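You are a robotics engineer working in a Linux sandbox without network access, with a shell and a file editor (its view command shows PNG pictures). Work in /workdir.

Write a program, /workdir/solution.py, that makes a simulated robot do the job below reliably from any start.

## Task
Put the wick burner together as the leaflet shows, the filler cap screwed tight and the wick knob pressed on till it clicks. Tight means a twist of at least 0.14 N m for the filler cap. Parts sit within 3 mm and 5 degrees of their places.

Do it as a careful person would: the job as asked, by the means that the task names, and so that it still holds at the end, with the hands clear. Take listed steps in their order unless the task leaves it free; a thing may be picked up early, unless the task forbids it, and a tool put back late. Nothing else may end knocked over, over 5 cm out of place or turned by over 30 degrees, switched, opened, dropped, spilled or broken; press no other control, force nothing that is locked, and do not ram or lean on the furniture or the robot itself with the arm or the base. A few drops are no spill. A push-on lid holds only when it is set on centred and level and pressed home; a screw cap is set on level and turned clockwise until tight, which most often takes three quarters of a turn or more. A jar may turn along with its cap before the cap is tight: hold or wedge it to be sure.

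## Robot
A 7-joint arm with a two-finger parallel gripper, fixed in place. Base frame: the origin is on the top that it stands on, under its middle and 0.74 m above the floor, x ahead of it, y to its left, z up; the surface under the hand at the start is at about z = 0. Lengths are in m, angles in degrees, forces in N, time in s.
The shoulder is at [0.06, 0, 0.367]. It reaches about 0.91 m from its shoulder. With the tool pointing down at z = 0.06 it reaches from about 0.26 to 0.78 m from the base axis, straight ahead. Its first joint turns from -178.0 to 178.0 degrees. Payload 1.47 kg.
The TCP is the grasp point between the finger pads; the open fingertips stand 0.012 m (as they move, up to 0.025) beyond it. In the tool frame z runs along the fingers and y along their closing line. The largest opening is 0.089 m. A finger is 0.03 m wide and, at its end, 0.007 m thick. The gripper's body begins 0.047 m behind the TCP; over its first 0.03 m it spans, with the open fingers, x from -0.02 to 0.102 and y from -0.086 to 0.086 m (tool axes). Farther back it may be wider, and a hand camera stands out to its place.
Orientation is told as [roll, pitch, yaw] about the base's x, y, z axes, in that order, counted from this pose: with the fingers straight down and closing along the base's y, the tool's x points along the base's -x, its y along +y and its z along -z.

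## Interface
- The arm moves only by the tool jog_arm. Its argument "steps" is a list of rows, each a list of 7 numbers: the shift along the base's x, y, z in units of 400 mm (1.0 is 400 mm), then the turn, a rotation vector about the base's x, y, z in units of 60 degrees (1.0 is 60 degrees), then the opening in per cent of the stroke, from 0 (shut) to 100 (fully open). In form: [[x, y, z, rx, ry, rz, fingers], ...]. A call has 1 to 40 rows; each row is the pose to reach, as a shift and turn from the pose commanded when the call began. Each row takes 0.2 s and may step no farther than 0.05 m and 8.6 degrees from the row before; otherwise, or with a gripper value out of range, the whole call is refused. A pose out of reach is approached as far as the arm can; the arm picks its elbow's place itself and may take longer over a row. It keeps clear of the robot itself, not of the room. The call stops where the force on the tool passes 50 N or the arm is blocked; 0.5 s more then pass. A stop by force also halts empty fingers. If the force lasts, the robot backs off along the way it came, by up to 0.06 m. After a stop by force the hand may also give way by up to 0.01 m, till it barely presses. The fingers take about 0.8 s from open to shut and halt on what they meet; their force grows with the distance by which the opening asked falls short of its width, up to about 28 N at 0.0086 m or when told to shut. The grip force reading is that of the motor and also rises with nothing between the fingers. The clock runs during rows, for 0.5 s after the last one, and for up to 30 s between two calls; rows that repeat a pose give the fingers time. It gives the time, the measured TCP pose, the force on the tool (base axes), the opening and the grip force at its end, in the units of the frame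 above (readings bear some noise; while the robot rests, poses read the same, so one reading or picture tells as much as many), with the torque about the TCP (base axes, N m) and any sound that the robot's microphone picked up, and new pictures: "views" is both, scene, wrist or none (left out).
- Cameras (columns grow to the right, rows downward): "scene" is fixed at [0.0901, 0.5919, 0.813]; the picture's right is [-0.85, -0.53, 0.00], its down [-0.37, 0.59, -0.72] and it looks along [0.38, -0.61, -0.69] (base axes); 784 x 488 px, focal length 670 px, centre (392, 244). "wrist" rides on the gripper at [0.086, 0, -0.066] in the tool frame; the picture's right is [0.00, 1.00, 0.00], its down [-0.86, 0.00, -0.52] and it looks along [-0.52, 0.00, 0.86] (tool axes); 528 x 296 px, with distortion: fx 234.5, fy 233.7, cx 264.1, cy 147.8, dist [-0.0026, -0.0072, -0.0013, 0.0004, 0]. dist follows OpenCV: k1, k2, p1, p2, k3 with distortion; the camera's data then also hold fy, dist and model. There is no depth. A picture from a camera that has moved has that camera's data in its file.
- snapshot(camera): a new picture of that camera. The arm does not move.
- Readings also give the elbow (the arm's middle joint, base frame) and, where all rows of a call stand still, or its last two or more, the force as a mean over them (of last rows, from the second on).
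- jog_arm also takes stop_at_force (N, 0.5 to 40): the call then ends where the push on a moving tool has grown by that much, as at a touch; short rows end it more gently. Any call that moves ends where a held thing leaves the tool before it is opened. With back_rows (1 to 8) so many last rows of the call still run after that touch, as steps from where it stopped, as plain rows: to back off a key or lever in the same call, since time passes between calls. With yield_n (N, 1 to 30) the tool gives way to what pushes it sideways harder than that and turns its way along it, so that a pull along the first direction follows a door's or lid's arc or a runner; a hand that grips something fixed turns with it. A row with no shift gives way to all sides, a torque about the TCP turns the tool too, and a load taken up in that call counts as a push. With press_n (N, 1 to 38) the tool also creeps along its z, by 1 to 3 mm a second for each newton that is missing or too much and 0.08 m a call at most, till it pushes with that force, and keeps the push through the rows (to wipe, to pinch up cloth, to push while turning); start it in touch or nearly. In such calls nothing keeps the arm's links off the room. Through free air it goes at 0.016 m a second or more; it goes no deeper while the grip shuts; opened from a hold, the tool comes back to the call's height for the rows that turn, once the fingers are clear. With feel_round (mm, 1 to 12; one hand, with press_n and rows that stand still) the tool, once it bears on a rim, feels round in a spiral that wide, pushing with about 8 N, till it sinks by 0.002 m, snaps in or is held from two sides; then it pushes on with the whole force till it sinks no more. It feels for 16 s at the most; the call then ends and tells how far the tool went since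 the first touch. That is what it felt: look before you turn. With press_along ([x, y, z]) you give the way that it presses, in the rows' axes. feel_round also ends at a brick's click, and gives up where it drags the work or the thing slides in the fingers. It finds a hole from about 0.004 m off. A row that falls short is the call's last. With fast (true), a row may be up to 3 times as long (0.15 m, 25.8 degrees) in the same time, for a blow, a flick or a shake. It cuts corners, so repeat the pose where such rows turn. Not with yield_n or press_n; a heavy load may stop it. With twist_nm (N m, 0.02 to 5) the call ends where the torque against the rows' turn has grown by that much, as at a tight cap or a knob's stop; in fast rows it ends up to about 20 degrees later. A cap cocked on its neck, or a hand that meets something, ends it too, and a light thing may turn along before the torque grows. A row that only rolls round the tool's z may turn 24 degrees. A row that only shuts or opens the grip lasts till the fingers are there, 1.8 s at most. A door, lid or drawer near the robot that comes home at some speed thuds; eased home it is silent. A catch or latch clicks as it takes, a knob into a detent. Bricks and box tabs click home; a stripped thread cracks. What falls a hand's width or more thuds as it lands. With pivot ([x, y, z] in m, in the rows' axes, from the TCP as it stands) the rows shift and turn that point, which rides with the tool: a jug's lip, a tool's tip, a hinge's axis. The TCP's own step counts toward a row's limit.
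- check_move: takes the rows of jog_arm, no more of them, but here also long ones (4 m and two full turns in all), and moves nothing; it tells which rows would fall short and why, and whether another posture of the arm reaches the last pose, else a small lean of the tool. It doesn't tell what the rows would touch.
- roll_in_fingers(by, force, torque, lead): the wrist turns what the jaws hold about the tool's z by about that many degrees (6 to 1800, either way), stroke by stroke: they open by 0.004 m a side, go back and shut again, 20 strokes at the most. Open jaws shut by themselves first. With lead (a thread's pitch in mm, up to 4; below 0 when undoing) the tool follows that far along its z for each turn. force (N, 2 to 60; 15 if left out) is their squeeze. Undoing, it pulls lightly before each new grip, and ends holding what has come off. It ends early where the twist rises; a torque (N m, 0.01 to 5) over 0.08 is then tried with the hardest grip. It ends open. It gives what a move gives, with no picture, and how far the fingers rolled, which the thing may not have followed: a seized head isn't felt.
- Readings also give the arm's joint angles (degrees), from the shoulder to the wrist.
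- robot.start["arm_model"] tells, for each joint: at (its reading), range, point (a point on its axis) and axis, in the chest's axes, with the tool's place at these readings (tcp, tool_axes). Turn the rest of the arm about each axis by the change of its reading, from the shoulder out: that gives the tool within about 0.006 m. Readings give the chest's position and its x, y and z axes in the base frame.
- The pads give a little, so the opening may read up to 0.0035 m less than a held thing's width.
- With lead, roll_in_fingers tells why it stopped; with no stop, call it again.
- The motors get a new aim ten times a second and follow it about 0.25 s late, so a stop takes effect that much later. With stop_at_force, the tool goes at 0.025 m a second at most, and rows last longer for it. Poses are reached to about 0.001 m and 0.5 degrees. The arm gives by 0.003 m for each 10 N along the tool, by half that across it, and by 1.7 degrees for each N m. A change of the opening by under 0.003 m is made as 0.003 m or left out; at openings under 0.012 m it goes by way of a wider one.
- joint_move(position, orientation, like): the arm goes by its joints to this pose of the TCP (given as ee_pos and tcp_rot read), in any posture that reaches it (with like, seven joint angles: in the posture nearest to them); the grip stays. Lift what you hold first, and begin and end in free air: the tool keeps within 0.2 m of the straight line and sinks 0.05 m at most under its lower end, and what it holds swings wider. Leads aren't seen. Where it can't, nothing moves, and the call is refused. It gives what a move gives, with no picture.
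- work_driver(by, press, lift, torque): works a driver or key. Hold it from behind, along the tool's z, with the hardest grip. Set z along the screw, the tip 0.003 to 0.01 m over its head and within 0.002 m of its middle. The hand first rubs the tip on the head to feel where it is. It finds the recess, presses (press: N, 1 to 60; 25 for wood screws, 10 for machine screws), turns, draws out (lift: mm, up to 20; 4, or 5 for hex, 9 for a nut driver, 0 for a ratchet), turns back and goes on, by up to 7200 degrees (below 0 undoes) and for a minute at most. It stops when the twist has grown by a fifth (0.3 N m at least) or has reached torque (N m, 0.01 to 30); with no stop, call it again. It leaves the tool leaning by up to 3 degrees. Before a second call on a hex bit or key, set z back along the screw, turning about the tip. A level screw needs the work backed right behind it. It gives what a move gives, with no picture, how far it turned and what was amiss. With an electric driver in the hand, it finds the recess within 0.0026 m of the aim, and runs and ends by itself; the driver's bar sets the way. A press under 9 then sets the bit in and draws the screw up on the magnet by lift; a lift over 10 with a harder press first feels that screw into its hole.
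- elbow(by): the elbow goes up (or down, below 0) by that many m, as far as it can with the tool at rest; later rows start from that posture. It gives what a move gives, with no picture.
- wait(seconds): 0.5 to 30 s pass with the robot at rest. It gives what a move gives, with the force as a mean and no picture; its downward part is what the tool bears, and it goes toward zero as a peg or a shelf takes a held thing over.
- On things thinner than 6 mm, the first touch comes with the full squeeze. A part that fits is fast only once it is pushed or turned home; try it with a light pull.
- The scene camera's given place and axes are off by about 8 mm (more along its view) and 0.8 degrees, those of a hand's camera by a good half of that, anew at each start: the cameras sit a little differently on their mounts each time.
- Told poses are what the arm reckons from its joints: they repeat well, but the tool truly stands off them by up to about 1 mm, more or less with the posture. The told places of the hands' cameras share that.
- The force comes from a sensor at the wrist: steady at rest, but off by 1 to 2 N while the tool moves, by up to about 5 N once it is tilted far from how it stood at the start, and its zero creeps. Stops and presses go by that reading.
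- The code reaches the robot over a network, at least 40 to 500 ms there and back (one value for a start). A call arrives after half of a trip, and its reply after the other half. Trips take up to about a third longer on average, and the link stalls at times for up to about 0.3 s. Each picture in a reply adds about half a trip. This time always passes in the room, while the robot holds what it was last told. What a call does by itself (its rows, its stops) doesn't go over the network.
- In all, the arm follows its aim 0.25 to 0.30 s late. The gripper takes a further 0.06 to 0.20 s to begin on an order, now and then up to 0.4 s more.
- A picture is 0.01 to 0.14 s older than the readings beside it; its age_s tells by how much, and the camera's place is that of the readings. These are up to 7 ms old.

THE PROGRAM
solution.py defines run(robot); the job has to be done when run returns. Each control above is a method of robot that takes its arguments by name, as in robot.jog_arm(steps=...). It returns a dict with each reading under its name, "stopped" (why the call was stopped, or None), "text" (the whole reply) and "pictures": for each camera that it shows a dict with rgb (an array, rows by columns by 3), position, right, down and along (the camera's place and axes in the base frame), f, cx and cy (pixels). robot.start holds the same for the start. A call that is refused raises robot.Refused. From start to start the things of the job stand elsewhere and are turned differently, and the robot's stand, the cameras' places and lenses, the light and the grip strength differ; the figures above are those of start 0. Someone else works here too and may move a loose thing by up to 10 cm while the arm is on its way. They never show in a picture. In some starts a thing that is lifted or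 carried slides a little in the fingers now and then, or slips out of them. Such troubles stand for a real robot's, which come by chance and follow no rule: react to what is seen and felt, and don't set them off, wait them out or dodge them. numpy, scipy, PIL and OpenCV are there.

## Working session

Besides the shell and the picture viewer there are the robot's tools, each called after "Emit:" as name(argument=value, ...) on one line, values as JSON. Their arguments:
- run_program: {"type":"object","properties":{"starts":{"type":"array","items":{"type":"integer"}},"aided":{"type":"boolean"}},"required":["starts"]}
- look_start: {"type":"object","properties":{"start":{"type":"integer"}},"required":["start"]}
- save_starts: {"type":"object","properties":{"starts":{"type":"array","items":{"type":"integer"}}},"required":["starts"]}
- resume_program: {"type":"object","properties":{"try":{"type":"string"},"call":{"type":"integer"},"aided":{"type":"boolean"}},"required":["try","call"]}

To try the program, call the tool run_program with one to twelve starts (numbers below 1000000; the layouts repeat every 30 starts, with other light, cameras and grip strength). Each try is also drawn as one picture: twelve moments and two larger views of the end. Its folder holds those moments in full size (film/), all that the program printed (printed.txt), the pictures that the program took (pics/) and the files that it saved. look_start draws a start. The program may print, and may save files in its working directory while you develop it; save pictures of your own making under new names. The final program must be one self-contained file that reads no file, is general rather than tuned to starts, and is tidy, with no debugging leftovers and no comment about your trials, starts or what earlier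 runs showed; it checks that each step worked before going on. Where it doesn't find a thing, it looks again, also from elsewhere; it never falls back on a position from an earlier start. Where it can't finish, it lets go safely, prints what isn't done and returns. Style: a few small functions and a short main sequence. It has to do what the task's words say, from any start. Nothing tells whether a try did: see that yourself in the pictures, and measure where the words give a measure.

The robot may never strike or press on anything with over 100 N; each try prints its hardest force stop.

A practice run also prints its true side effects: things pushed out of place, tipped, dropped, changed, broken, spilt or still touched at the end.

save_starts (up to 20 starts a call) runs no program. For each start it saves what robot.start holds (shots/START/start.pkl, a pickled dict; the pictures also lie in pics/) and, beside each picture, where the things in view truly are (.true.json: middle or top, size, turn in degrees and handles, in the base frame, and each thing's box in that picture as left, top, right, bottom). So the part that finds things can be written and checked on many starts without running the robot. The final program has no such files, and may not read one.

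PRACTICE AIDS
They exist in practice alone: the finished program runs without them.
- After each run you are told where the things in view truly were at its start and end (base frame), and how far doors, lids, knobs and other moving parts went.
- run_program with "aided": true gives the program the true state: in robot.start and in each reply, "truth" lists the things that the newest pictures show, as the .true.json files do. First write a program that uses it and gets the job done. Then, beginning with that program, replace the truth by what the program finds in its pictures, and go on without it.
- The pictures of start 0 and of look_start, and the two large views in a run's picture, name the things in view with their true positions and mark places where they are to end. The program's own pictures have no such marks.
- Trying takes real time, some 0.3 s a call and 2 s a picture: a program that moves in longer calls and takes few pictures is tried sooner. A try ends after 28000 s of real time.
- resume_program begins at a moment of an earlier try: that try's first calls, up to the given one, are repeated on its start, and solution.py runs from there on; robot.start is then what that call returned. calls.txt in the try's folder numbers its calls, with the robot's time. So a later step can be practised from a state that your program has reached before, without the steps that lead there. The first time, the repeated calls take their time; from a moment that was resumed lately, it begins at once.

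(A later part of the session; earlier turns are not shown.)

```bash
cd /workdir && cat dev/p2_vision.py dev/p3_arm.py
```

```text
# ---------------------------------------------------------------- seeing

def sample(image, pixels, mode):
    if not pixels.size:
        return np.zeros(pixels.shape[:2] + image.shape[2:])
    return cv2.remap(image, pixels.astype(np.float32), None, mode, borderMode=cv2.BORDER_REPLICATE)


class Shot:
    """A picture with its camera. mount is the camera's true offset: shift and turn in its own axes."""

    def __init__(self, picture, mount=np.zeros(6), masked=()):
        self.data, self.mount = picture, mount
        self.rgb = cv2.GaussianBlur(picture["rgb"].astype(np.float32), (0, 0), 0.6)
        self.free = np.zeros(self.rgb.shape[:2], np.uint8)
        self.free[3:-3, 3:-3] = 1
        for corners in masked:
            self.mask(corners)

    def mask(self, corners):
        hull = cv2.convexHull(np.int32(self.project(corners).round()))
        cv2.fillConvexPoly(self.free, hull, 0)
        cv2.polylines(self.free, [hull], True, 0, 5)

    def without(self, solids, pose=np.zeros(6)):
        """A copy in which what the solids cover is masked."""
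        shot, around = copy(self), np.arange(0, 360, 15)
        shot.free = self.free.copy()
        for s in solids:
            for sector in around[:, None] + [0, 15] if s.bore else [around]:
                corners = np.vstack([polar(r, sector, z) for r in (s.bore, s.r) for z in (s.z0, s.z1)])
                shot.mask(placed(s.at + corners, pose))
        return shot

    def camera(self, mount=None):
        mount = self.mount if mount is None else mount
        axes = np.array([self.data[k] for k in ("right", "down", "along")]).T
        return self.data["position"] + axes @ mount[:3], axes @ turn(mount[3:])

    def project(self, points, mount=None):
        eye, axes = self.camera(mount)
        seen = (points - eye) @ axes
        x, y = np.moveaxis(np.clip(seen[..., :2] / np.maximum(seen[..., 2:], 1e-3), -1.6, 1.6), -1, 0)
        k1, k2, p1, p2, k3 = self.data.get("dist", np.zeros(5))
        r2 = x * x + y * y
        gain = 1 + r2 * (k1 + r2 * (k2 + r2 * k3))
        column = self.data["f"] * (x * gain + 2 * p1 * x * y + p2 * (r2 + 2 * x * x))
        row = self.data.get("fy", self.data["f"]) * (y * gain + p1 * (r2 + 2 * y * y) + 2 * p2 * x * y)
        return np.stack([column + self.data["cx"], row + self.data["cy"]], -1)

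    def colour(self, pixels):
        return sample(self.rgb, pixels, cv2.INTER_LINEAR)

    def hue(self, pixels):
        colour = np.log(self.colour(pixels) + 8)
        return colour - colour.mean(-1, keepdims=True)

    def shows(self, pixels):
        return sample(self.free, pixels, cv2.INTER_NEAREST) > 0

    def covers(self, points):
        """Whether the points lie in the picture or near it."""
        return (np.abs(self.project(points) / self.free.shape[::-1] - 0.5) < 0.68).all(-1)

    def contrast(self, pixels, normals, tones, width):
        """How much more of its tone the inner side of each edge has, from -1 to 1."""
        step = np.log((self.colour(pixels - width * normals) + 8) / (self.colour(pixels + width * normals) + 8))
        return np.tanh((step * tones).sum(-1) / 0.15)


def hidden(points, eye, solids, margin=-3e-4):
    """Which points any of the solids, grown by the margin, hides from the eye."""
    if not solids:
        return np.zeros(len(points), bool)
    r, z0, z1, at, bore = (np.array(values) for values in zip(*solids))
    start, ray = points[:, None] - at, (eye - points)[:, None]
    low, high = np.sort([(z - start[..., 2]) / ray[..., 2] for z in (z0 - margin, z1 + margin)], 0).clip(0, 1)
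    nearest = (-(start * ray)[..., :2].sum(-1) / (ray[..., :2] ** 2).sum(-1)).clip(low, high)
    least, *ends = (apart(start, -along[..., None] * ray) for along in (nearest, low, high))
    return ((high > low) & (least < r + margin) & (np.maximum(*ends) > bore - margin)).any(1)


def outline(shape, pose, shot):
    """The edges that a shot shows of a shape: points in the shape's frame, outward normals in the picture, tones."""
    eye = (shot.camera()[0] - pose[:3]) @ turn(pose[3:])
    points, along, outward, tones = (np.concatenate(part) for part in zip(*(edge(eye) for edge in shape.edges)))
    pixels, ahead, beside = (shot.project(placed(points + 1e-4 * d, pose)) for d in (0, along, outward))
    normals = (ahead - pixels)[:, ::-1] * [1, -1]
    normals *= np.sign(((beside - pixels) * normals).sum(1, keepdims=True))
    normals /= np.linalg.norm(normals, axis=1, keepdims=True) + 1e-12
    clear = ~hidden(points + 0.001 * (eye - points) / np.linalg.norm(eye), eye, [] if shape.rough else shape.solids)
    return points[clear], normals[clear], tones[clear]


def match(shape, pose, shots, shifts=np.zeros((1, 3)), slack=0.0):
    """How well the shape's edges show, up to 1, at each shift from the pose, if they may be off by slack."""
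    total, weight = np.zeros((2, len(shifts)))
    for shot in shots:
        if shot.covers(pose[:3] + shifts).any():
            points, normals, tones = outline(shape, pose, shot)
            pixels = shot.project(placed(points, pose) + shifts[:, None])
            shown = shot.shows(pixels) / max(len(points), 1)
            width = 1.2 + slack * shot.data["f"] / np.linalg.norm(shot.camera()[0] - pose[:3])
            total += (shot.contrast(pixels, normals, tones, width) * shown).sum(1)
            weight += shown.sum(1)
    return total / (weight + 0.2 * len(shots))


def search(shape, shots, middle, span, step, yaws, merit=lambda places: 1):
    """Upright poses within span of middle at which the shape shows well, the best first. merit weighs places."""
    def grid(count, pitch):
        ticks = (np.arange(count) - (count - 1) / 2) * pitch
        return np.array([(x, y, 0) for x in ticks for y in ticks])

    tiles = int(np.ceil(span / min(15 * step, 0.1)))
    count = int(np.ceil(2 * span / step / tiles))
    shifts, found = grid(count, step), []
    for tile in middle[:3] + grid(tiles, count * step):
        weights = merit(tile + shifts)
        for yaw in yaws if np.max(weights) > 0.3 else ():
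            scores = weights * match(shape, upright(tile, yaw), shots, shifts, 0.4 * step)
            found.append((scores.max(), upright(tile + shifts[scores.argmax()], yaw)))
    return [pose for _, pose in sorted(found, key=first, reverse=True)]


def trace(shape, pose, shot, reach):
    """Pairs points of the shape's outline with the nearest fitting edge pixels within reach."""
    points, normals, tones = outline(shape, pose, shot)
    offsets = np.arange(-reach, reach + 0.1, 0.25)
    across = normals[:, None]
    pixels = shot.project(placed(points, pose))[:, None] + offsets[:, None] * across
    slope = np.linalg.norm(shot.colour(pixels - 0.6 * across) - shot.colour(pixels + 0.6 * across), axis=-1)
    peak = (slope[:, 1:-1] >= slope[:, :-2]) & (slope[:, 1:-1] > slope[:, 2:])
    fitting = shot.contrast(pixels, across, tones[:, None], 1.0) > 0.25
    merit = (slope * fitting * shot.shows(pixels) / (1 + (offsets / reach) ** 2))[:, 1:-1] * peak
    each, best = np.arange(len(points)), merit.argmax(1) + 1
    before, top, after = (slope[each, best + k] for k in (-1, 0, 1))
    nudge = 0.125 * (after - before) / np.maximum(2 * top - before - after, 1e-6)
    good = merit.max(1) > 3
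    return points[good], normals[good], (pixels[each, best] + nudge[:, None] * normals)[good]


def refine(shape, pose, shots, freedom, reaches=(4, 2.5, 1.5, 1.5)):
    """Fits the pose to the pictures. Each row of freedom is a way in which it may differ, at its likely size."""
    def changed(x):
        change = x @ freedom
        return np.r_[pose[:3] + change[:3], angles(turn(change[3:]) @ turn(pose[3:]))]

    def misfit(x):
        return np.concatenate([((shot.project(placed(points, changed(x))) - pixels) * normals).sum(1)
                               for shot, (points, normals, pixels) in zip(shots, pairs)] + [0.5 * x])

    x = np.zeros(len(freedom))
    for reach in reaches:
        pairs = [trace(shape, changed(x), shot, reach) for shot in shots]
        x = least_squares(misfit, x, loss="soft_l1", f_scale=0.2 * reach, xtol=1e-4).x
    return changed(x)


LEVEL = np.diag([0.01, 0.01, 0, 0, 0, 5])[[0, 1, 5]]
LOOSE = np.diag([0.01, 0.01, 0.01, 2, 2, 5])


def spot(shape, shots, near, span, swing=0):
    """The match and the upright pose of a shape whose pose is nearly known."""
    yaws = near[5] + 4 * np.arange(-int(swing / 4), int(swing / 4) + 1)
    pose = refine(shape, search(shape, shots, near, span, 0.002, yaws)[0], shots, LEVEL[:2 + (shape.period > 1)])
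    return match(shape, pose, shots)[0], pose


def find(shape, shots, near, span, merit=lambda places: 1, swing=180):
    """The match and the upright pose of a shape within span of a place and within swing of its turn."""
    turns = wrap(np.arange(0, shape.period, shape.swing), shape.period)
    yaws = near[5] + turns[np.abs(turns) <= swing]
    found = [spot(shape, shots, pose, shape.pitch, min(swing, 0.6 * shape.swing))
             for pose in search(shape, shots, near, span, shape.pitch, yaws, merit)[:4]]
    return max([(score * np.max(merit(pose[None, :3])), pose) for score, pose in found], key=first, default=(0, near))


# ---------------------------------------------------------------- the arm

STROKE = 0.089
HIGH = 0.30
SHOULDER = np.array([0.06, 0.0, 0.367])
PLINTH = Solid(0.07, 0, 0.3, SHOULDER * [1, 1, 0])
LENS, GAZE = np.array([0.086, 0.0, -0.066]), np.array([-0.423, 0.0, 0.906])
# Boxes (low corner, high corner) in the tool frame round the camera, its bracket, the palm, its plug and the wrist.
BODY = [([0.066, -0.018, -0.092], [0.104, 0.018, -0.046]), ([0.030, -0.010, -0.135], [0.080, 0.010, -0.070]),
        ([-0.030, -0.058, -0.170], [0.030, 0.058, -0.062]), ([-0.062, -0.020, -0.170], [0.042, 0.020, -0.080]),
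        ([-0.055, -0.055, -0.330], [0.055, 0.055, -0.170])]


def attitude(heading, lean=0.0):
    """The tool's axes, as columns."""
    return turn(heading * UP) @ np.diag([1.0, -1.0, -1.0]) @ turn([0, lean, 0])


def heading_of(axes):
    return bearing(axes[:, 1]) + 90


def lean_of(axes):
    return np.degrees(np.arccos(min(1, -axes[2, 2])))


def way_up(axes):
    """The hand's way out for each unit of height: straight up, and backwards too if it leans far."""
    return UP - axes[:, 2] * [1, 1, 0] * (lean_of(axes) > 20)


def outward_of(tcp, axes):
    """The bearing of the wrist from the shoulder."""
    return bearing(tcp - 0.27 * axes[:, 2] - SHOULDER)


def twist_of(tcp, axes):
    """About how far the last joint is from its mid range."""
    return wrap(heading_of(axes) - outward_of(tcp, axes))


def posture(tcp, axes):
    """The bends of the shoulder, the elbow and the wrist at a hand pose, elbow on top, and points along the forearm."""
    side = polar(1, outward_of(tcp, axes) + 90)
    offset = np.cross(axes[:, 2], side)
    wrist = tcp - 0.247 * axes[:, 2] - 0.076 * offset / np.linalg.norm(offset) - SHOULDER
    span = np.linalg.norm(wrist)
    cosines = [wrist[2] / span, (span ** 2 - 0.0347) / (0.5954 * span), (span ** 2 - 0.212) / 0.2091]
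    slope, rise, bend = np.degrees(np.arccos(np.clip(cosines, -1, 1)))
    shoulder, elbow = slope - rise - 10.2, bend + 23
    along = turn((shoulder + elbow) * side) @ UP
    forearm = [wrist - back * along - out * side for back in np.arange(0, 0.35, 0.02) for out in (0, 0.055 * (back < 0.11))]
    return (shoulder, elbow, np.degrees(np.arccos(along @ axes[:, 2]))), SHOULDER + forearm


def summit(tcp, axes, height):
    """The pose at a height above a hand pose, with no forward lean and drawn in as far as the arm's reach asks."""
    if tcp[2] < height - 0.01 and axes[2, 0] > 0:
        axes = attitude(heading_of(axes))
    top = tcp + max(height - tcp[2], 0) * way_up(axes)
    while top[2] > tcp[2] and posture(top, axes)[0][1] < 45:
        top -= polar(0.01, outward_of(top, axes))
    return top, axes


def fingertip(gap):
    """How far the fingers reach beyond the TCP."""
    return np.sqrt(0.055 ** 2 - (gap / 2 - 0.009) ** 2) - 0.030


def finger_boxes(gap):
    """Boxes round both fingers and their links."""
    tip, y = fingertip(gap), gap / 2
    one = [([-0.015, y, tip - 0.018], [0.015, y + 0.007, tip]),
           ([-0.016, y, tip - 0.038], [0.016, y + 0.013, tip - 0.018]),
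           ([-0.017, y, tip - 0.052], [0.017, y + 0.028, tip - 0.038]),
           ([-0.020, y, -0.085], [0.020, y + 0.040, tip - 0.052])]
    return [np.array(box) * [1, way, 1] for box in one for way in (1, -1)]


def box_points(box, pitch):
    """Points on a box's faces."""
    ticks = [np.linspace(a, b, 2 + int(abs(b - a) / pitch)) for a, b in zip(*box)]
    points = np.stack(np.meshgrid(*ticks), -1).reshape(-1, 3)
    return points[(points[:, None] == box).any((1, 2))]


def facing(point, heading, lean, distance):
    """The hand pose from which the camera has a point in clear view above the fingers."""
    axes = attitude(heading, lean)
    return point - axes @ (LENS + distance * GAZE), axes


def in_hand(tcp, axes, pose):
    """A pose in the tool frame."""
    return np.r_[(pose[:3] - tcp) @ axes, angles(axes.T @ turn(pose[3:]))]


def hand_for(hold, pose):
    """The hand pose that puts what it holds at a pose."""
    axes = turn(pose[3:]) @ turn(hold[3:]).T
    return pose[:3] - axes @ hold[:3], axes


class Arm:
    """The robot with its latest readings. hold is the pose in the tool frame of the part that it holds."""

    def __init__(self, robot):
        self.robot, self.reply, self.opening = robot, robot.start, 0.0
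        self.mount, self.part, self.hold, self.tried = np.zeros(6), None, None, []

    @property
    def tcp(self):
        return np.array(self.reply["ee_pos"])

    @property
    def axes(self):
        return Rotation.from_euler("xyz", self.reply["tcp_rot"], degrees=True).as_matrix() @ np.diag([-1, 1, -1])

    @property
    def carried(self):
        """The pose of the held part."""
        return np.r_[self.tcp + self.axes @ self.hold[:3], angles(self.axes @ turn(self.hold[3:]))]

    @property
    def high(self):
        """The height at which the hand and what it holds pass over everything."""
        return HIGH + (np.linalg.norm(self.hold[[0, 2]]) if self.part else 0)

    def path(self, stops, pace, sweep=8.0):
        """Poses through the stops, on arcs round the shoulder, spinning the way round that the last joint allows."""
        tcp, axes, joint, poses = self.tcp, self.axes, self.reply["joint angles"][6], []
        twist = wrap(twist_of(tcp, axes) + joint) - joint
        for end, end_axes in stops:
            swing = wrap(outward_of(end, end_axes) - outward_of(tcp, axes))
            spin = twist_of(end, end_axes) - twist
            spin = wrap(spin) if abs(wrap(spin)) < 20 else spin
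            shift = turn(-swing * UP) @ (end - SHOULDER) - (tcp - SHOULDER)
            tilt = angles((turn((swing + spin) * UP) @ axes).T @ end_axes)
            length = np.linalg.norm(shift) + np.radians(abs(swing)) * apart([tcp, end], SHOULDER).max()
            count = int(max(length / pace, (max(abs(spin), abs(swing + spin)) + np.linalg.norm(tilt)) / sweep)) + 1
            poses += [(SHOULDER + turn(s * swing * UP) @ (tcp - SHOULDER + s * shift),
                       turn(s * (swing + spin) * UP) @ axes @ turn(s * tilt)) for s in np.arange(1, count + 1) / count]
            tcp, axes, twist = end, end_axes, twist + spin
        return poses

    def rows(self, poses):
        opening = 100 * self.opening / STROKE
        return [[*((tcp - self.tcp) / 0.4).tolist(), *(angles(axes @ self.axes.T) / 60).tolist(), opening]
                for tcp, axes in poses]

    def reaches(self, stops):
        text = self.robot.check_move(steps=self.rows(self.path(stops, 0.2, 45)))["text"]
        if "every row is in reach" not in text: note("   ?", text[18:110].replace("\n", " ")) #DBG
        return "every row is in reach" in text

    def jog(self, poses, **feel):
        """Tells whether the hand got through the poses. Only a move that feels its way may be stopped."""
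        self.reply = self.robot.jog_arm(steps=self.rows(poses), **feel)
        if self.part and self.reply["finger_gap"] < max(self.part.width - 0.006, 0.0012):
            raise Slipped(f"the {self.part.name} slipped out of the fingers")
        if self.reply["stopped"] and not feel:
            raise Trouble(self.reply["stopped"])
        return not self.reply["stopped"] and "out of reach" not in self.reply["text"]

    def follow(self, stops, pace=0.035, rest=0, **feel):
        poses = self.path(stops, pace)
        poses += poses[-1:] * rest
        count = 40 if pace < 0.01 else 18
        return all(self.jog(poses[k:k + count], **feel) for k in range(0, len(poses), count))

    def move(self, tcp, axes=None, **options):
        return self.follow([(tcp, self.axes if axes is None else axes)], **options)

    def touch(self, tcp, axes, pace=0.004):
        """Feels its way to a pose, trying again after each stop until it gets no farther."""
        before = np.inf
        while np.linalg.norm(self.tcp - before) > 0.001:
            before = self.tcp
            if self.move(tcp, axes, pace=pace, rest=1, stop_at_force=4):
                return True
        return False

    def stay(self, **feel):
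        self.jog([(self.tcp, self.axes)] * 3, **feel)

    def route(self, tcp, axes):
        """Stops that lead to a pose over the top of everything."""
        return [summit(self.tcp, self.axes, self.high), summit(tcp, axes, self.high), (tcp, axes)]

    def travel(self, tcp, axes):
        return self.follow(self.route(tcp, axes), rest=1)

    def home(self, outward):
        """Rises and takes up an easy posture, with the elbow on top."""
        tcp, axes = SHOULDER * [1, 1, 0] + polar(0.42, outward, self.high + 0.06), attitude(outward)
        if not self.travel(tcp, axes) or np.abs(self.reply["joint angles"][2::2]).max() > 15:
            orientation = Rotation.from_matrix(axes @ np.diag([-1, 1, -1])).as_euler("xyz", degrees=True)
            with suppress(self.robot.Refused):
                self.reply = self.robot.joint_move(position=tcp.tolist(), orientation=orientation.tolist(),
                                                   like=[float(outward), 0, 0, 115, 0, 65, 0])
            if np.abs(self.reply["joint angles"][2::2]).max() > 15: note("home failed", self.reply["joint angles"]) #DBG

    def set_opening(self, opening):
        self.part, self.opening = None, opening
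        self.stay()

    def shot(self, whole=False):
        """A picture from the hand camera, with the fingers masked and, unless whole, what they hold."""
        picture = self.robot.snapshot(camera="wrist")["pictures"]["wrist"]
        fingers = [self.tcp + box_points(box, 1) @ self.axes.T for box in finger_boxes(self.reply["finger_gap"])]
        shot = Shot(picture, self.mount, fingers)
        return shot.without(self.part.shape.solids, self.carried) if self.part and not whole else shot

    def view(self, tcp, axes):
        self.travel(tcp, axes)
        return self.shot()
```

```bash
cd /workdir && cat dev/p4_job.py
```

```text
# ---------------------------------------------------------------- the bench

SEEN = 0.27
HOVER = 0.08
REACH = 0.93
LEANS = (-34, -28, -22, -15, -8, 0, 8, 16, 24, 30, 35, 40)


def extent(shape):
    return max(apart(s.at, UP) + s.r for s in shape.solids)


class Bench:
    """What is known of the table: the things' shapes and poses, pictures of it and its hue."""

    def __init__(self):
        self.shapes = {"tank": TANK, "leaflet": LEAFLET, "wick holder": HOLDER}
        self.shapes.update((name, part.shape) for name, part in PARTS.items())
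        self.parts, self.poses, self.upset, self.shots, self.hue = dict(PARTS), {}, set(), [], None

    @property
    def tank(self):
        return self.poses["tank"]

    @property
    def outward(self):
        return bearing(self.tank[:3] - SHOULDER)

    def on_tank(self, seat):
        return upright(placed(seat[:3], self.tank), self.tank[5] + seat[5])

    def solids(self, *but):
        return [s for name, pose in self.poses.items() if name not in but for s in solids_at(self.shapes[name], pose)]

    def put(self, name, pose):
        """Notes where a thing is. The wicks that are left go with their holder."""
        self.poses[name] = pose
        for wick, hole in zip(WICKS, HOLES):
            if name == "wick holder" and wick in self.shapes:
                self.poses[wick] = upright(placed(hole, pose))

    def lose(self, name, place):
        """Notes that a part has come down at a place, whichever way up."""
        self.poses[name] = upright(place[:3] * [1, 1, 0], self.poses[name][5])
        self.upset |= {name} & set(FALLEN)

    def join(self, name, seat, distinct):
        """Makes a part one with the tank. Its edges, if distinct, help to find the tank from then on."""
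        tank, shape = self.shapes["tank"], self.shapes.pop(name)
        self.shapes["tank"] = tank._replace(solids=tank.solids + solids_at(shape, seat),
                                            edges=tank.edges + [moved(edge, seat) for edge in shape.edges if distinct])
        del self.poses[name]

    def bare(self, shots, places, radius):
        """The share of a ring round each place that shows as bare table."""
        bare, shown = 0, 2
        for shot in shots:
            pixels = shot.project(places[:, None] + polar(radius, np.arange(0, 360, 20)))
            bare += (shot.shows(pixels) & (np.linalg.norm(shot.hue(pixels) - self.hue, axis=-1) < 0.08)).sum(1)
            shown += shot.shows(pixels).sum(1)
        return bare / shown

    def seek(self, name, shots, near, span, swing=180):
        """The match and the pose of a thing that stands on the table, in pictures cleared of the other things."""
        def merit(places):
            clear = (2 * self.bare(shots, places, extent(self.shapes[name]) + 0.015)).clip(0, 1)
            filled = 1 - self.bare(shots, places, 0.025) if name == "wick holder" else 1
            return clear * filled * (apart(places, SHOULDER) < REACH)

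        others = [s._replace(r=s.r + 0.002, bore=0) for s in self.solids(name, *WICKS)
                  if apart(s.at, near) < span + 0.35]
        shots, near = [shot.without(others) for shot in shots], near * [1, 1, 0, 0, 0, 1]
        if name not in self.upset:
            return find(self.shapes[name], shots, near, span, merit, swing)
        return max((find(part.shape, shots, near, span, merit) for part in (PARTS[name], FALLEN[name][0])), key=first)


# ---------------------------------------------------------------- choosing where the hand goes

def hand_points(gap):
    return np.vstack([box_points(box, 0.006) for box in finger_boxes(gap) + BODY])


def hull_points(shape):
    return np.vstack([s.at + polar(s.r, np.arange(0, 360, 30), z) for s in shape.solids for z in (s.z0, s.z1)])


def clearance(points, solids, least=0.02):
    """The least distance from the points to the solids, taken as reaching down to the table."""
    low, high = points.min(0), points.max(0)
    for s in solids:
        if s.z1 + least > low[2] and apart(s.at, s.at.clip(low, high)) < s.r + least:
            radius = apart(points, s.at)
            gaps = np.array([np.maximum(radius - s.r, s.bore - radius if s.bore else -1), points[:, 2] - s.z1])
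            least = min(least, np.linalg.norm(gaps.clip(0), axis=0).min())
    return least


def strain(tcp, axes, hover):
    """How awkward it is to come down to a hand pose. The arm sways where its shoulder and wrist are both straight."""
    twist, lean = abs(twist_of(tcp, axes)), lean_of(axes)
    if lean < 20 or axes[2, 0] < 0:
        allowed = twist < (155 if lean < 20 else 80)
    else:
        allowed = 135 < twist < 165 or twist < 80 and apart(tcp, SHOULDER) > 0.6
    if not allowed:
        return np.inf
    shoulder, elbow, wrist = np.transpose([posture(tcp + h * way_up(axes), axes)[0] for h in np.linspace(0, hover, 4)])
    if elbow.min() < 29 or elbow.max() > 174:
        return np.inf
    sway, cramp = max(0, 25 - np.hypot(shoulder, wrist).min()), max(0, -35 - shoulder.min())
    return lean * (2 + np.sin(np.radians(twist))) + 0.03 * twist + 2 * (sway + cramp)


def room_for(hand, tcp, axes, solids):
    """How near the hand's points or the forearm come to the solids or the table."""
    points = tcp + hand @ axes.T
    forearm = clearance(posture(tcp, axes)[1], solids, 0.08) - 0.045
    return min(clearance(points, solids), forearm, 4 * points[:, 2].min())


def approach(arm, options, gap, solids, hover=0.0, drawback=lambda number: 0):
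    """Takes the hand to above the best pose that it reaches: easy, roomy and not yet tried. Returns its number."""
    if abs(arm.reply["joint angles"][2]) > 45:
        arm.home(outward_of(arm.tcp, arm.axes))
    hand, ranked = hand_points(gap), []
    laden = np.vstack([hand, placed(hull_points(arm.part.shape), arm.hold)]) if arm.part else hand
    for number, (tcp, axes) in enumerate(options):
        cost = strain(tcp, axes, hover)
        room = room_for(hand, tcp, axes, solids) if cost < np.inf else 0
        if room > 0.001 and lean_of(axes) > 20:
            room = min(room, *(room_for(laden, tcp + s * hover * way_up(axes), axes, solids) for s in (0.4, 1)))
        tries = sum(np.linalg.norm(tcp - at) < 0.08 and axes[:, 0] @ way > 0.7 for at, way in arm.tried)
        if room > 0.001:
            ranked.append((cost + 0.08 / (room + 0.001) + 10 * tries + drawback(number), number))
    for cost, number in sorted(ranked)[:150]:
        tcp, axes = options[number]
        above = tcp + hover * way_up(axes)
        if arm.reaches(arm.route(above, axes) + [(tcp - 0.005 * way_up(axes), axes)]) and arm.travel(above, axes):
            arm.tried.append((tcp, axes[:, 0]))
            note("chose #%d of %d twist %.0f lean %.0f room %.1f posture %s" % (sorted(ranked).index((cost, number)), len(ranked), twist_of(tcp, axes), np.degrees(np.arcsin(axes[2, 0])), 1e3 * room_for(hand, tcp, axes, solids), np.round(posture(tcp, axes)[0])), np.round(arm.reply["joint angles"])) #DBG
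            return number
    raise Blocked("the hand cannot get there")


def grips(part, pose):
    """The hand poses that would grip a part."""
    for around in pose[5] + np.arange(0, 360, part.step):
        for heading in (around + 90, around - 90) if part.wall else (around + 90,):
            for lean in (-34, 35) if part.wall and part.brink else LEANS:
                axes, slope = attitude(heading, lean), np.sin(np.radians(lean))
                ends = polar(part.wall, around, part.tip) + polar(part.ahead * slope, heading, 0.015 * abs(slope))
                yield pose[:3] + ends - fingertip(part.width) * axes[:, 2], axes


def leverage(part, hold):
    """How far a hand that holds a fallen part leans to the side that is to rise."""
    back = -turn(hold[3:])[2]
    return np.degrees(np.arcsin(back[1] if part.hole and part.shape.rough else apart(back, UP)))


# ---------------------------------------------------------------- finding the things

def find_tank(arm, rough):
    """Looks for the tank with the hand camera, first at its rough place and then round about."""
    for swing in (0, 30, -30, 60, -60, 90, -90):
        near = SHOULDER * [1, 1, 0] + polar(np.clip(apart(rough, SHOULDER), 0.35, 0.6), bearing(rough - SHOULDER) + swing)
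        shot = arm.view(*facing(near, bearing(near - SHOULDER), 10, 0.42))
        _, drum = find(DRUM, [shot], upright(near), 0.25)
        _, tank = find(TANK, [shot], drum, 0.01)
        if match(TANK, refine(TANK, tank, [shot], LOOSE), [shot])[0] > 0.45:
            return tank
    raise Trouble("the tank is not to be seen")


def calibrate(arm, tank):
    """Finds how the hand camera sits on its mount from views round the tank. Returns the tank's pose."""
    marks = np.vstack([TUBES + 0.08 * UP, POSTS + 0.06 * UP, POSTS + 0.15 * UP])
    outward, views = bearing(tank[:3] - SHOULDER), []

    def misfit(x):
        points = placed(marks, upright([x[0], x[1], 0], x[2]))
        return np.concatenate([(shot.project(points, x[3:]) - pixels).ravel() for shot, pixels in views]
                              + [x[3:6] / 0.003, x[6:] / 0.2])

    for heading, lean in 3 * [(0, 0), (40, 30), (110, 5), (-35, 35), (-100, -5)]:
        arm.robot.tag = "calibrate" #DBG
        shot = arm.view(*facing(tank[:3] + 0.075 * UP, outward + heading, lean, 0.26))
        _, drum = find(DRUM, [shot], tank, 0.12)
        _, seen = find(TANK, [shot], upright(drum, tank[5]), 0.01, swing=30)
        fit = refine(TANK, seen, [shot], LOOSE, (6, 4, 2.5, 1.5, 1.5))
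        note("view %.2f" % match(TANK, fit, [shot])[0], fit) #DBG
        if apart(seen, tank) > 0.012:
            tank, views = seen, []
        if match(TANK, fit, [shot])[0] > 0.5:
            views.append((shot, shot.project(placed(marks, fit))))
            x = least_squares(misfit, np.r_[tank[[0, 1, 5]], arm.mount]).x
            tank, arm.mount[:] = upright([x[0], x[1], 0], x[2]), x[3:]
        if len(views) == 5:
            note("calibrated", x, np.abs(misfit(x)[:-6]).max()) #DBG
            turned = [upright(tank, tank[5] + yaw) for yaw in (0, 120, 240)]
            return max(turned, key=lambda pose: match(TANK, pose, [shot for shot, _ in views])[0])
    raise Trouble("the tank is not to be made out")


def scan(arm, bench, swing=0):
    """Takes pictures of the whole table."""
    arm.robot.tag = "scan" #DBG
    views = ((-0.24, -75, 8), (-0.24, 75, 8), (0, 0, 20), (0.25, 0, 32), (0.2, -50, 20))
    bench.shots = [arm.view(*facing(bench.tank[:3] + polar(out, bench.outward), bench.outward + heading + swing, lean, 0.45))
                   for out, heading, lean in views]


def look_at(arm, bench, name, headings=range(0, 360, 30), leans=(-15, 0, 15, 30), distance=None):
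    """A picture of a thing with nothing in the way, not even what the hand holds."""
    point, solids = bench.poses[name][:3], bench.solids(name)
    aside = np.copysign(0.13, arm.hold[1]) if arm.part else 0
    views = [facing(point + polar(aside, heading - 90), heading, lean, distance or arm.high + 0.1)
             for heading in bench.outward + np.array(headings) for lean in ((0,) if arm.part else leans)]
    clear = [(tcp, axes) for tcp, axes in views
             if not hidden(point[None] + 0.025 * UP, tcp + axes @ LENS, solids + [PLINTH], 0.02)[0]] or views
    arm.robot.tag = name + " above" #DBG
    approach(arm, clear, arm.opening, solids)
    return arm.shot()


def examine(arm, bench, name):
    """Looks at a part from all round to tell whether it stands on its foot, lies on its side or stands on its head."""
    standing, (lying, inverted), shots = PARTS[name], FALLEN[name], []
    distance = 0.12 + 2.5 * extent(lying.shape)
    for side in range(-120, 121, 60):
        with suppress(Blocked):
            shots.append(look_at(arm, bench, name, (side - 20, side, side + 20), (-19,), distance))
    shots = shots or [look_at(arm, bench, name)]
    fits = [(*find(part.shape, shots, bench.poses[name], extent(lying.shape)), part) for part in (standing, lying)]
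    score, pose, part = max(fits, key=first)
    ways = [pose, upright(pose, pose[5] + 180)]
    note("examined", len(shots), [round(f[0], 2) for f in fits], [round(match(p.hole, w, shots, slack=0.0005)[0], 2) for p in (lying, inverted) if p and p.hole for w in ways]) #DBG
    if part is lying and lying.hole:
        pose = max(ways, key=lambda way: match(lying.hole, way, shots, slack=0.0005)[0])
    elif part is standing and inverted and match(inverted.hole, pose, shots, slack=0.0005)[0] > SEEN:
        part = inverted
    report(arm, name, pose, "examined " + ("standing" if part is standing else "lying" if part is lying else "inverted")) #DBG
    if score > SEEN:
        bench.parts[name], bench.shapes[name], bench.poses[name] = part, part.shape, pose
        bench.upset.remove(name)


def locate(arm, bench, name):
    """Finds a thing where it was last seen or, failing that, anywhere on the table. Returns a picture of it."""
    swing = 45 if name in bench.poses else 180
    for attempt in range(4):
        if attempt > 1:
            scan(arm, bench, 25 * (-1) ** attempt)
        if attempt > 1 or name not in bench.poses:
            score, bench.poses[name] = bench.seek(name, bench.shots, bench.tank, 0.6, swing)
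            report(arm, name, bench.poses[name], "scan %.2f" % score) #DBG
        shot = look_at(arm, bench, name)
        score, pose = bench.seek(name, [shot], bench.poses[name], 0.006, 4)
        if score < 1.5 * SEEN or swing > 45 or name in bench.upset:
            better, elsewhere = bench.seek(name, [shot], bench.poses[name], 0.13, swing)
            if better > score + 0.03:
                score, pose = better, elsewhere
        report(arm, name, pose, "above %.2f" % score) #DBG
        if score > SEEN:
            bench.put(name, pose)
            if name in bench.upset:
                examine(arm, bench, name)
            if name not in bench.upset:
                return shot
    raise Trouble(f"the {name} is not to be seen")


def check_others(bench, shot, name):
    """Follows any other thing that the picture shows to have left its place."""
    for other, pose in list(bench.poses.items()):
        middle = pose[None, :3] + 0.005 * UP
        if other in (name, "leaflet", *WICKS) or not shot.shows(shot.project(middle[None])).all() \
                or hidden(middle, shot.camera()[0], bench.solids(other) + [PLINTH], 0.015)[0]:
            continue
        if match(bench.shapes[other], pose, [shot], slack=0.002)[0] < SEEN / 2:
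            score, found = bench.seek(other, [shot], pose, 0.11, 45)
            note("check", other, "%.2f" % score, found - pose) #DBG
            if score > 1.3 * SEEN:
                bench.put(other, found)


def survey(arm):
    """Finds the tank, the leaflet and all the parts."""
    bench, scene = Bench(), Shot(arm.robot.start["pictures"]["scene"])
    _, rough = find(DRUM, [scene], upright(polar(0.35, 0)), 0.72)
    arm.home(np.clip(bearing(rough[:3] - SHOULDER), -90, 90))
    bench.put("tank", calibrate(arm, find_tank(arm, rough[:3])))
    report(arm, "tank", bench.tank, "calibrated") #DBG
    LOG.append(("mount", arm.mount.copy())) #DBG
    scan(arm, bench)
    rings = [shot.project(bench.tank[:3] + polar(0.16, np.arange(0, 360, 3))[None]) for shot in bench.shots]
    bench.hue = np.median(np.vstack([shot.hue(ring)[shot.shows(ring)] for shot, ring in zip(bench.shots, rings)]), 0)
    score, leaflet = find(SHEET, [shot.without(bench.solids()) for shot in bench.shots], bench.tank, 0.5)
    report(arm, "leaflet", leaflet, "%.2f" % score) #DBG
    if score > SEEN / 2:
        bench.put("leaflet", leaflet)
    for name in ("wind shield", "filler cap", "pan support", "flame spreader", "wick holder", "wide sleeve",
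                 "narrow sleeve", "wick knob"):
        arm.tried.clear()
        locate(arm, bench, name)
    return bench
```

```bash
cd /workdir && cat dev/p5_steps.py dev/main.py dev/devlog.py dev/e13.py; cat tmp/nv.sh tmp/ed.py
```

```text
# ---------------------------------------------------------------- the steps

def draw_near(arm, bench, name):
    """Hooks the shut fingertips into a ring that lies too far off and draws it towards the robot."""
    pose, solids = bench.poses[name], bench.solids(name)
    ways = bearing(SHOULDER - pose[:3]) + np.array([0, 15, -15, 30, -30])
    pulls = polar(apart(pose, SHOULDER) - 0.67, ways)
    pull = max(pulls, key=lambda pull: clearance(np.linspace(pose[:3], pose[:3] + pull, 5), solids, 0.11))
    gap = bearing(pull) + wrap(pose[5] + 30 - bearing(pull), 60)
    hook = pose[:3] + polar(0.045, gap, 0.008)
    options = [(hook - fingertip(0) * axes[:, 2], axes) for axes in (attitude(gap + 180, lean) for lean in LEANS)]
    arm.opening = 0
    tcp, axes = options[approach(arm, options, 0, solids, 0.04)]
    if arm.move(tcp, axes, pace=0.004, stop_at_force=4):
        arm.move(tcp + pull, axes, pace=0.004, stop_at_force=10)
    note("drawn", arm.tcp - tcp, arm.reply["force"]) #DBG
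    bench.put(name, pose + upright((arm.tcp - tcp) * [1, 1, 0]))
    arm.move(arm.tcp - 0.008 * pull / np.linalg.norm(pull))
    arm.move(arm.tcp + 0.04 * UP, pace=0.008)


def pick(arm, bench, name):
    """Grips a part and lifts it."""
    thing = "wick holder" if name in WICKS else name
    check_others(bench, locate(arm, bench, thing), thing)
    if name == "pan support" and apart(bench.poses[name], SHOULDER) > 0.73:
        draw_near(arm, bench, name)
        locate(arm, bench, name)
    part = bench.parts[name]
    options, arm.opening = list(grips(part, bench.poses[name])), part.width + 0.01
    holds = [in_hand(*grip, bench.poses[name]) for grip in options]
    hold = holds[approach(arm, options, arm.opening, bench.solids(name, thing), HOVER,
                          lambda number: 8 * max(0, 34 - leverage(part, holds[number])) if part.brink else 0)]
    arm.robot.tag = name + " look" #DBG
    score, pose = spot(part.shape, [arm.shot()], bench.poses[name], 0.008)
    report(arm, name, pose, "look %.2f" % score) #DBG
    if score < SEEN:
        raise Trouble("it is not where it was")
    bench.put(name, pose)
    tcp, axes = hand_for(hold, pose)
    arm.move(tcp + 0.035 * way_up(axes), axes)
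    arm.touch(tcp, axes)
    if apart(arm.tcp, tcp) > 0.007 or arm.tcp[2] > tcp[2] + 0.004:
        raise Trouble("the fingers do not get round it")
    arm.hold = in_hand(arm.tcp, arm.axes, pose)
    arm.hold[1] = hold[1]
    arm.set_opening(0)
    note("gap", arm.reply["finger_gap"], arm.reply["force"]) #DBG
    if abs(arm.reply["finger_gap"] - part.width) > 0.004:
        arm.set_opening(part.width + 0.01)
        raise Trouble("the grip missed")
    arm.part = part
    arm.move(tcp + 0.03 * way_up(axes), axes, pace=0.008)
    arm.move(tcp + HOVER * way_up(axes), axes, rest=1)
    check_hold(arm, "lifted") #DBG


def neighbour(bench, name):
    """The loose part that leaves the hand the least room at a part."""
    hand, options = hand_points(PARTS[name].width + 0.01), grips(bench.parts[name], bench.poses[name])
    options = sorted((grip for grip in options if strain(*grip, HOVER) < np.inf), key=lambda grip: strain(*grip, HOVER))
    overlaps = {other: sum(room_for(hand, *grip, solids_at(bench.shapes[other], pose)) < 0.003 for grip in options[:50])
                for other, pose in bench.poses.items() if other in PARTS and other not in (name, *WICKS)}
    if not any(overlaps.values()):
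        raise Trouble("it is out of reach")
    return max(overlaps, key=overlaps.get)


def check_hold(arm, what):
    name = arm.part.name
    arm.robot.tag = name + " " + what #DBG
    shot = arm.shot(whole=True)
    report(arm, name, arm.carried, what + " by grip", hold=arm.hold.copy()) #DBG
    if name == "pan support":
        pose = refine(arm.part.shape, arm.carried, [shot], LOOSE, (12, 8, 6, 4, 2.5, 1.5, 1.5))
        arm.hold = in_hand(arm.tcp, arm.axes, pose)
        report(arm, name, arm.carried, what + " by sight") #DBG
    return shot.without(arm.part.shape.solids, arm.carried)


def carry(arm, bench, places, rise, drawback=lambda number: 0):
    """Carries the held part to above the best of some poses. Returns its number."""
    options = [hand_for(arm.hold, pose) for pose in places]
    return approach(arm, options, arm.part.width + 0.006, bench.solids(arm.part.name), rise + HOVER, drawback)


def lower(arm, pose, rise):
    """Lowers the held part towards a pose until it bears. Returns how far above the pose it is then."""
    tcp, axes = hand_for(arm.hold, pose)
    arm.move(tcp + (rise + 0.003) * way_up(axes), axes, pace=0.004, rest=1, stop_at_force=4)
    arm.touch(tcp - 0.008 * UP, axes, pace=0.001)
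    note("foot above seat %.1f" % (1e3 * (arm.carried[2] - pose[2])), arm.reply["force"]) #DBG
    return arm.carried[2] - pose[2]


def release(arm):
    arm.set_opening(arm.part.width + 0.006)
    arm.move(arm.tcp + 0.03 * way_up(arm.axes), pace=0.008)


def free_places(bench, name, shun):
    """Bare, roomy places for a part on the table, in easy reach and away from a place."""
    radius, solids = extent(bench.shapes[name]), bench.solids(name)
    grid = polar(*np.meshgrid(np.arange(0.3, 0.73, 0.03), bench.outward + np.arange(-80, 80, 2))).reshape(-1, 3)
    places, shots = SHOULDER * [1, 1, 0] + grid, [shot.without(solids) for shot in bench.shots]
    bare = np.minimum(*(bench.bare(shots, places, ring) for ring in (radius / 2, radius + 0.025)))
    places = places[(bare > 0.75) & (apart(places, shun) > radius + 0.18)]
    rooms = np.array([clearance(place[None], solids, radius + 0.05) - radius for place in places])
    rooms[bench.bare(shots, places, radius + 0.07) < 0.8] *= 0.6
    places = places[rooms > min(0.045, 0.7 * rooms.max(initial=0.02))]
    return places[::len(places) // 60 + 1]


def tippings(arm, places):
    """Drawbacks and poses for a fallen part: tipped over its edge or else left as it is, in line with the arm."""
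    line, way = turn(arm.hold[3:])[1], -np.sign(arm.axes[2, 0])
    middle = hull_points(arm.part.shape).mean(0)
    for place in places:
        for tilt in (90, 82, 74) if leverage(arm.part, arm.hold) > 20 else ():
            for yaw in range(0, 360, 20):
                axes, height = turn(yaw * UP) @ turn(way * tilt * line), arm.part.brink * np.sin(np.radians(tilt))
                yield 5 * (90 - tilt), np.r_[(place - axes @ middle)[:2], height, angles(axes)]
        for yaw in (-25, 0, 25):
            cost = 500 + abs(yaw) + 2000 * max(0, apart(place, SHOULDER) - 0.47)
            yield cost, upright(place, bearing(place - SHOULDER) - 90 + yaw)


def set_aside(arm, bench, shun):
    """Stands the held part on the table away from a place, or a wick back in its hole. A fallen part is turned up."""
    name, fallen = arm.part.name, arm.part.brink
    places = [bench.poses[name]] if name in WICKS else free_places(bench, name, SHOULDER if fallen else shun)
    options = [(0, upright(place, yaw)) for place in places for yaw in range(0, 360, 20)]
    options = list(tippings(arm, places)) if fallen else options
    _, pose = options[carry(arm, bench, [pose for _, pose in options], 0, lambda number: options[number][0])]
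    note("aside at", pose) #DBG
    check_hold(arm, "aside")
    if not -0.012 < lower(arm, pose, 0.012) < 0.015:
        raise Trouble("it does not stand on the table")
    (bench.lose if fallen else bench.put)(name, pose)
    release(arm)


def sight_tank(arm, bench, shot):
    """Takes the tank's exact pose from a picture."""
    score, tank = spot(bench.shapes["tank"], [shot], bench.tank, 0.004)
    report(arm, "tank", tank, "sighted %.2f" % score) #DBG
    if score < 0.7 * SEEN:
        raise Trouble("the tank is not where it was")
    bench.put("tank", tank)


def place(arm, bench):
    """Sets the held part on its seat and lets go. Returns the seat in the tank's frame."""
    part, rise = arm.part, arm.part.ledge - arm.part.seat[2]
    locate(arm, bench, "tank")
    seats = [upright(part.seat, yaw) for yaw in range(0, 360, part.step)]
    seat = seats[carry(arm, bench, [bench.on_tank(seat) for seat in seats], rise + 0.01)]
    sight_tank(arm, bench, check_hold(arm, "hover"))
    pose, allowed = bench.on_tank(seat), min(rise - 0.0025, 0.012)
    tcp, axes = hand_for(arm.hold, pose)
    arm.move(tcp + max(rise + 0.02, 0.115 - seat[2]) * UP, axes, pace=0.015, rest=1)
    check_hold(arm, "close") #DBG
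    if allowed < lower(arm, pose, rise) < rise + 0.003:
        arm.stay(press_n=8, press_along=[0, 0, -1], feel_round=4)
        note("after feeling %.1f" % (1e3 * (arm.carried[2] - seat[2]))) #DBG
    check_hold(arm, "seated") #DBG
    if not -0.005 < arm.carried[2] - seat[2] < allowed:
        raise Trouble("it does not meet its seat")
    bench.put(part.name, pose)
    release(arm)
    arm.move(arm.tcp + 0.06 * UP, rest=1)
    arm.robot.tag = part.name + " placed" #DBG
    return seat


def stroke(arm, end):
    """Turns the gripped cap clockwise to a heading. Tells whether it is tight."""
    rest = arm.reply["ft_torque"][2]
    if arm.move(arm.tcp, attitude(end), twist_nm=0.15, press_n=4):
        return False
    for _ in range(min(int(wrap(heading_of(arm.axes) - end - 90) + 90) // 2, 12)):
        arm.jog([(arm.tcp, turn(-2 * UP) @ arm.axes)] * 3)
        note("twist %.0f %.3f" % (heading_of(arm.axes), arm.reply["ft_torque"][2] - rest)) #DBG
        if arm.reply["ft_torque"][2] - rest > 0.2:
            return True
    return False


def screw_tight(arm, bench):
    """Turns the cap in strokes through the widest sector that the posts leave the hand."""
    sight_tank(arm, bench, arm.shot().without(CAP.solids, bench.poses["filler cap"]))
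    tcp = placed(NECK, bench.tank) + (0.063 + fingertip(0.03)) * UP
    hand, solids = hand_points(0.037), bench.solids("filler cap")
    free = [heading for heading in bench.outward + np.arange(-150, 151, 5)
            if clearance(tcp + hand @ attitude(heading).T, solids) > 0.005]
    end, *_, start = max(np.split(free, np.flatnonzero(np.diff(free) > 6) + 1), key=len)
    note("sector", start - bench.outward, end - bench.outward) #DBG
    arm.opening = 0.037
    arm.travel(tcp + 0.02 * UP, attitude(start))
    if not arm.touch(tcp, attitude(start)):
        raise Trouble("the fingers do not get round it")
    for turned in np.arange(0, 2000, start - end):
        arm.set_opening(0)
        if abs(arm.reply["finger_gap"] - 0.03) > 0.004:
            raise Trouble("the cap is not on the neck")
        tight = stroke(arm, end)
        arm.set_opening(0.037)
        if tight:
            note("tight after", turned) #DBG
            return arm.follow([(tcp + rise * UP, arm.axes) for rise in (0.01, 0.02, 0.09)], rest=1)
        arm.move(tcp, attitude(start), rest=1)
    raise Trouble("it does not get tight")


def press_home(arm, bench):
    """Presses on the knob with the shut fingertips, ever harder, until it clicks."""
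    sight_tank(arm, bench, arm.shot())
    top = placed(SPINDLE, bench.tank) + (0.08 + fingertip(0)) * UP
    arm.set_opening(0)
    axes = attitude(heading_of(arm.axes))
    arm.move(top + 0.012 * UP, axes, pace=0.015, rest=1)
    rest = arm.reply["force"][2]
    arm.touch(top - 0.005 * UP, axes, pace=0.001)
    note("knob top %.1f" % (1e3 * (arm.tcp[2] - top[2]))) #DBG
    for _ in range(20):
        if "snap" in arm.reply["text"] or arm.reply["force"][2] - rest > 47:
            break
        arm.jog([(arm.tcp - 0.0012 * UP, arm.axes)] * 2)
    clicked = "snap" in arm.reply["text"]
    note("pressed", clicked, arm.reply["force"], 1e3 * (arm.tcp[2] - top[2])) #DBG
    arm.follow([(top + rise * UP, axes) for rise in (0.005, 0.01, 0.08)], rest=1)
    if not clicked:
        raise Trouble("it does not click")


def inspect(arm, bench, name, seat):
    """Checks from above that a part sits in its place, and makes it one with the tank."""
    arm.robot.tag = name + " done" #DBG
    shape, shot = bench.shapes[name], arm.shot()
    sight_tank(arm, bench, shot.without(shape.solids, bench.on_tank(seat)))
    score, seen = spot(shape, [shot], bench.on_tank(seat), 0.004)
    report(arm, name, seen, "done %.2f off %.1f" % (score, 1e3 * apart(seen, bench.on_tank(seat)))) #DBG
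    if score > 2 * SEEN:
        seat[:3] = (seen - bench.tank)[:3] @ turn(bench.tank[3:])
    bench.join(name, seat, score > 2 * SEEN)


def fetch(arm, bench, name):
    """Gets a part freshly into a nearly upright hand, moving what is in the way."""
    for _ in range(6):
        if arm.part:
            set_aside(arm, bench, bench.poses[name])
        arm.home(bench.outward)
        try:
            pick(arm, bench, name)
            if name in WICKS or lean_of(arm.axes) < 17 and not arm.part.brink:
                return
        except Blocked:
            pick(arm, bench, neighbour(bench, name))
    raise Trouble("there is no good grip")


def fit(arm, bench, name):
    """Puts one part on the tank, trying again after any trouble."""
    arm.tried.clear()
    seat = None
    for _ in range(6):
        try:
            if seat is None:
                fetch(arm, bench, name)
                seat = place(arm, bench)
            else:
                locate(arm, bench, "tank")
            if name == "filler cap":
                screw_tight(arm, bench)
                seat[2] = 0.053
            if name == "wick knob":
                press_home(arm, bench)
            return inspect(arm, bench, name, seat)
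        except Trouble as trouble:
            print(f"{name}: {trouble}")
            note("TROUBLE", name, trouble) #DBG
            if isinstance(trouble, Slipped):
                bench.lose(arm.part.name, arm.carried)
                arm.part = None
            arm.robot.tag = name + " trouble"; arm.shot(); report(arm, name, bench.poses[name], "trouble") #DBG
            arm.move(arm.tcp + 0.06 * way_up(arm.axes), pace=0.008)
    raise Trouble(f"the {name} could not be fitted")


def run(robot):
    robot = Spy(robot) #DBG
    arm, left = Arm(robot), list(PARTS)
    try:
        bench = survey(arm)
        while left:
            note("=====", left[0]) #DBG
            fit(arm, bench, left[0])
            left.pop(0)
        arm.home(bench.outward)
    except (Trouble, robot.Refused) as trouble:
        print(f"Not done: {', '.join(left)} ({trouble})")
    finally: #DBG
        dump() #DBG
import pickle,time
LOG=[]; TXT=[]; SPY=[]; T0=time.process_time()
def note(*a): TXT.append(('#%d t%.0f '%(SPY[0].n,SPY[0].last['time_s']) if SPY else '')+' '.join(str(x) for x in a))
def things(rep):
    D={}
    for t in rep.get('truth') or []: D.setdefault(t['name'],[]).append(t)
    return D
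class Spy:
    def __init__(s,robot): s._r=robot; s.start=robot.start; s.Refused=robot.Refused; s.last=s.seen=robot.start; s.tag=''; s.n=0; s.verbose=False; SPY[:]=[s]; LOG[:]=[('start',robot.start)]; TXT[:]=[]; s.known=things(robot.start); s.calls=[]
    def __getattr__(s,name):
        f=getattr(s._r,name)
        def g(**kw):
            s.n+=1; rep=f(**kw)
            if name=='snapshot':
                s.seen=rep; s.known.update(things(rep))
                LOG.append((s.tag,dict(s.last,pictures=rep['pictures'],truth=rep.get('truth'),call=s.n)))
            elif name!='check_move':
                s.last=rep
                extra=[l for l in rep['text'].split('\n') if l.split(':')[0] not in ('time_s','ee_pos','tcp_rot','force','ft_torque','finger_gap','grip_force','joint angles','elbow','chest position','chest axes','mean force','stops so far',"joints allow a turn about the tool's z of")]
                line='#%d %s t=%.0f %s %s F %s T %s gap %s %s J %s %s %s'%(s.n,name[:4],rep['time_s'],rep['ee_pos'],rep['tcp_rot'],rep['force'],rep['ft_torque'],rep['finger_gap'],rep['grip_force'],rep['joint angles'],{k:v for k,v in kw.items() if k!='steps'} or '',extra or '')
                s.calls.append(line)
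                if extra: note('   !',extra)
            return rep
        return g
def dump():
    note('cpu %.0f'%(time.process_time()-T0))
    pickle.dump(LOG,open('log.pkl','wb')); open('notes.txt','w').write('\n'.join(TXT)+'\n'); open('moves.txt','w').write('\n'.join(SPY[0].calls)+'\n')

np.set_printoptions(suppress=True,linewidth=200,precision=4)
TRUE={'tank':'stove tank','narrow sleeve':'narrow burner sleeve','wide sleeve':'wide burner sleeve',**{f'wick {k}':'stove wick' for k in range(1,7)}}
def report(arm,name,pose,what,**more):
    ts=arm.robot.known.get(TRUE.get(name,name))
    LOG[-1][1].setdefault('est',[]).append((name,what,np.array(pose),more)) if isinstance(LOG[-1][1],dict) else 0
    if not ts: return note(name,what,pose)
    t=min(ts,key=lambda t:np.linalg.norm(np.array(t['centre'])-pose[:3]))
    note(name,what,pose[:3].round(3),'true-est',((np.r_[t['centre'][:2],t['foot_top_z'][0]]-pose[:3])*1e3).round(1),'tilt',t['tilt'],'yaw',t['yaw'],pose[3:].round(1),'' if TRUE.get(name,name) in things(arm.robot.seen) else '(old)')
def safely(arm, bench, name, job):
    for _ in range(2):
        try:
            return job()
        except Trouble as t:
            note("TROUBLE", name, t); print(name, t)
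            if isinstance(t, Slipped): bench.lose(arm.part.name, arm.carried); arm.part = None
            arm.move(arm.tcp + 0.06 * way_up(arm.axes), pace=0.008)


def knock(arm, bench, name, twice):
    fetch(arm, bench, name); set_aside(arm, bench, SHOULDER); arm.home(bench.outward)
    bench.parts[name] = PARTS[name]._replace(brink=PARTS[name].shape.solids[0].r)
    pick(arm, bench, name); note("tip 1 from", arm.axes[:, 2]); set_aside(arm, bench, SHOULDER); note("top towards", bearing(turn(arm.carried[3:])[:, 2]))
    if twice:
        arm.home(bench.outward); locate(arm, bench, name)
        bench.poses[name][5] += 180
        for _ in range(2):
            pick(arm, bench, name); good = leverage(arm.part, arm.hold) > 20; set_aside(arm, bench, SHOULDER)
            if good: break
            arm.home(bench.outward); locate(arm, bench, name); bench.poses[name][5] += 180


def run(robot):
    robot = Spy(robot)
    arm = Arm(robot)
    try:
        bench = survey(arm)
        for name in ("filler cap", "wick knob", "narrow sleeve", "wide sleeve"):
            note("===== knock", name); arm.tried.clear()
            safely(arm, bench, name, lambda: knock(arm, bench, name, name in ("filler cap", "wick knob")))
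            note("===== right", name); arm.tried.clear()
            safely(arm, bench, name, lambda: (fetch(arm, bench, name), set_aside(arm, bench, SHOULDER), locate(arm, bench, name)))
            if arm.part or robot.last["time_s"] > 1500: break
    finally:
        dump()
#!/bin/sh
# nv.sh run [from-pattern] : compact notes
sed -n "/${2:-.}/,\$p" runs/$1/notes.txt | grep -v "   ? \|changed by as much\|lifted by\|! \['stops so far[^']*'\]\| gap \|aside by" | sed 's/np.float64//g; s/ t[0-9]* / /; s/  */ /g; s/posture \[[^]]*\]//; s/true-est//' | cut -c1-${3:-130}
def edit(p,*pairs):
    p='/workdir/dev/'+p+'.py'; s=open(p).read()
    for a,b in zip(pairs[::2],pairs[1::2]):
        assert s.count(a)==1,(p,a,s.count(a))
        s=s.replace(a,b)
    open(p,'w').write(s)
def redo(p,a,b,new):
    """replace from marker a up to marker b (None: end)"""
    p='/workdir/dev/'+p+'.py'; s=open(p).read(); i=s.index(a); j=s.index(b,i+1) if b else len(s)
    open(p,'w').write(s[:i]+new+s[j:])
```

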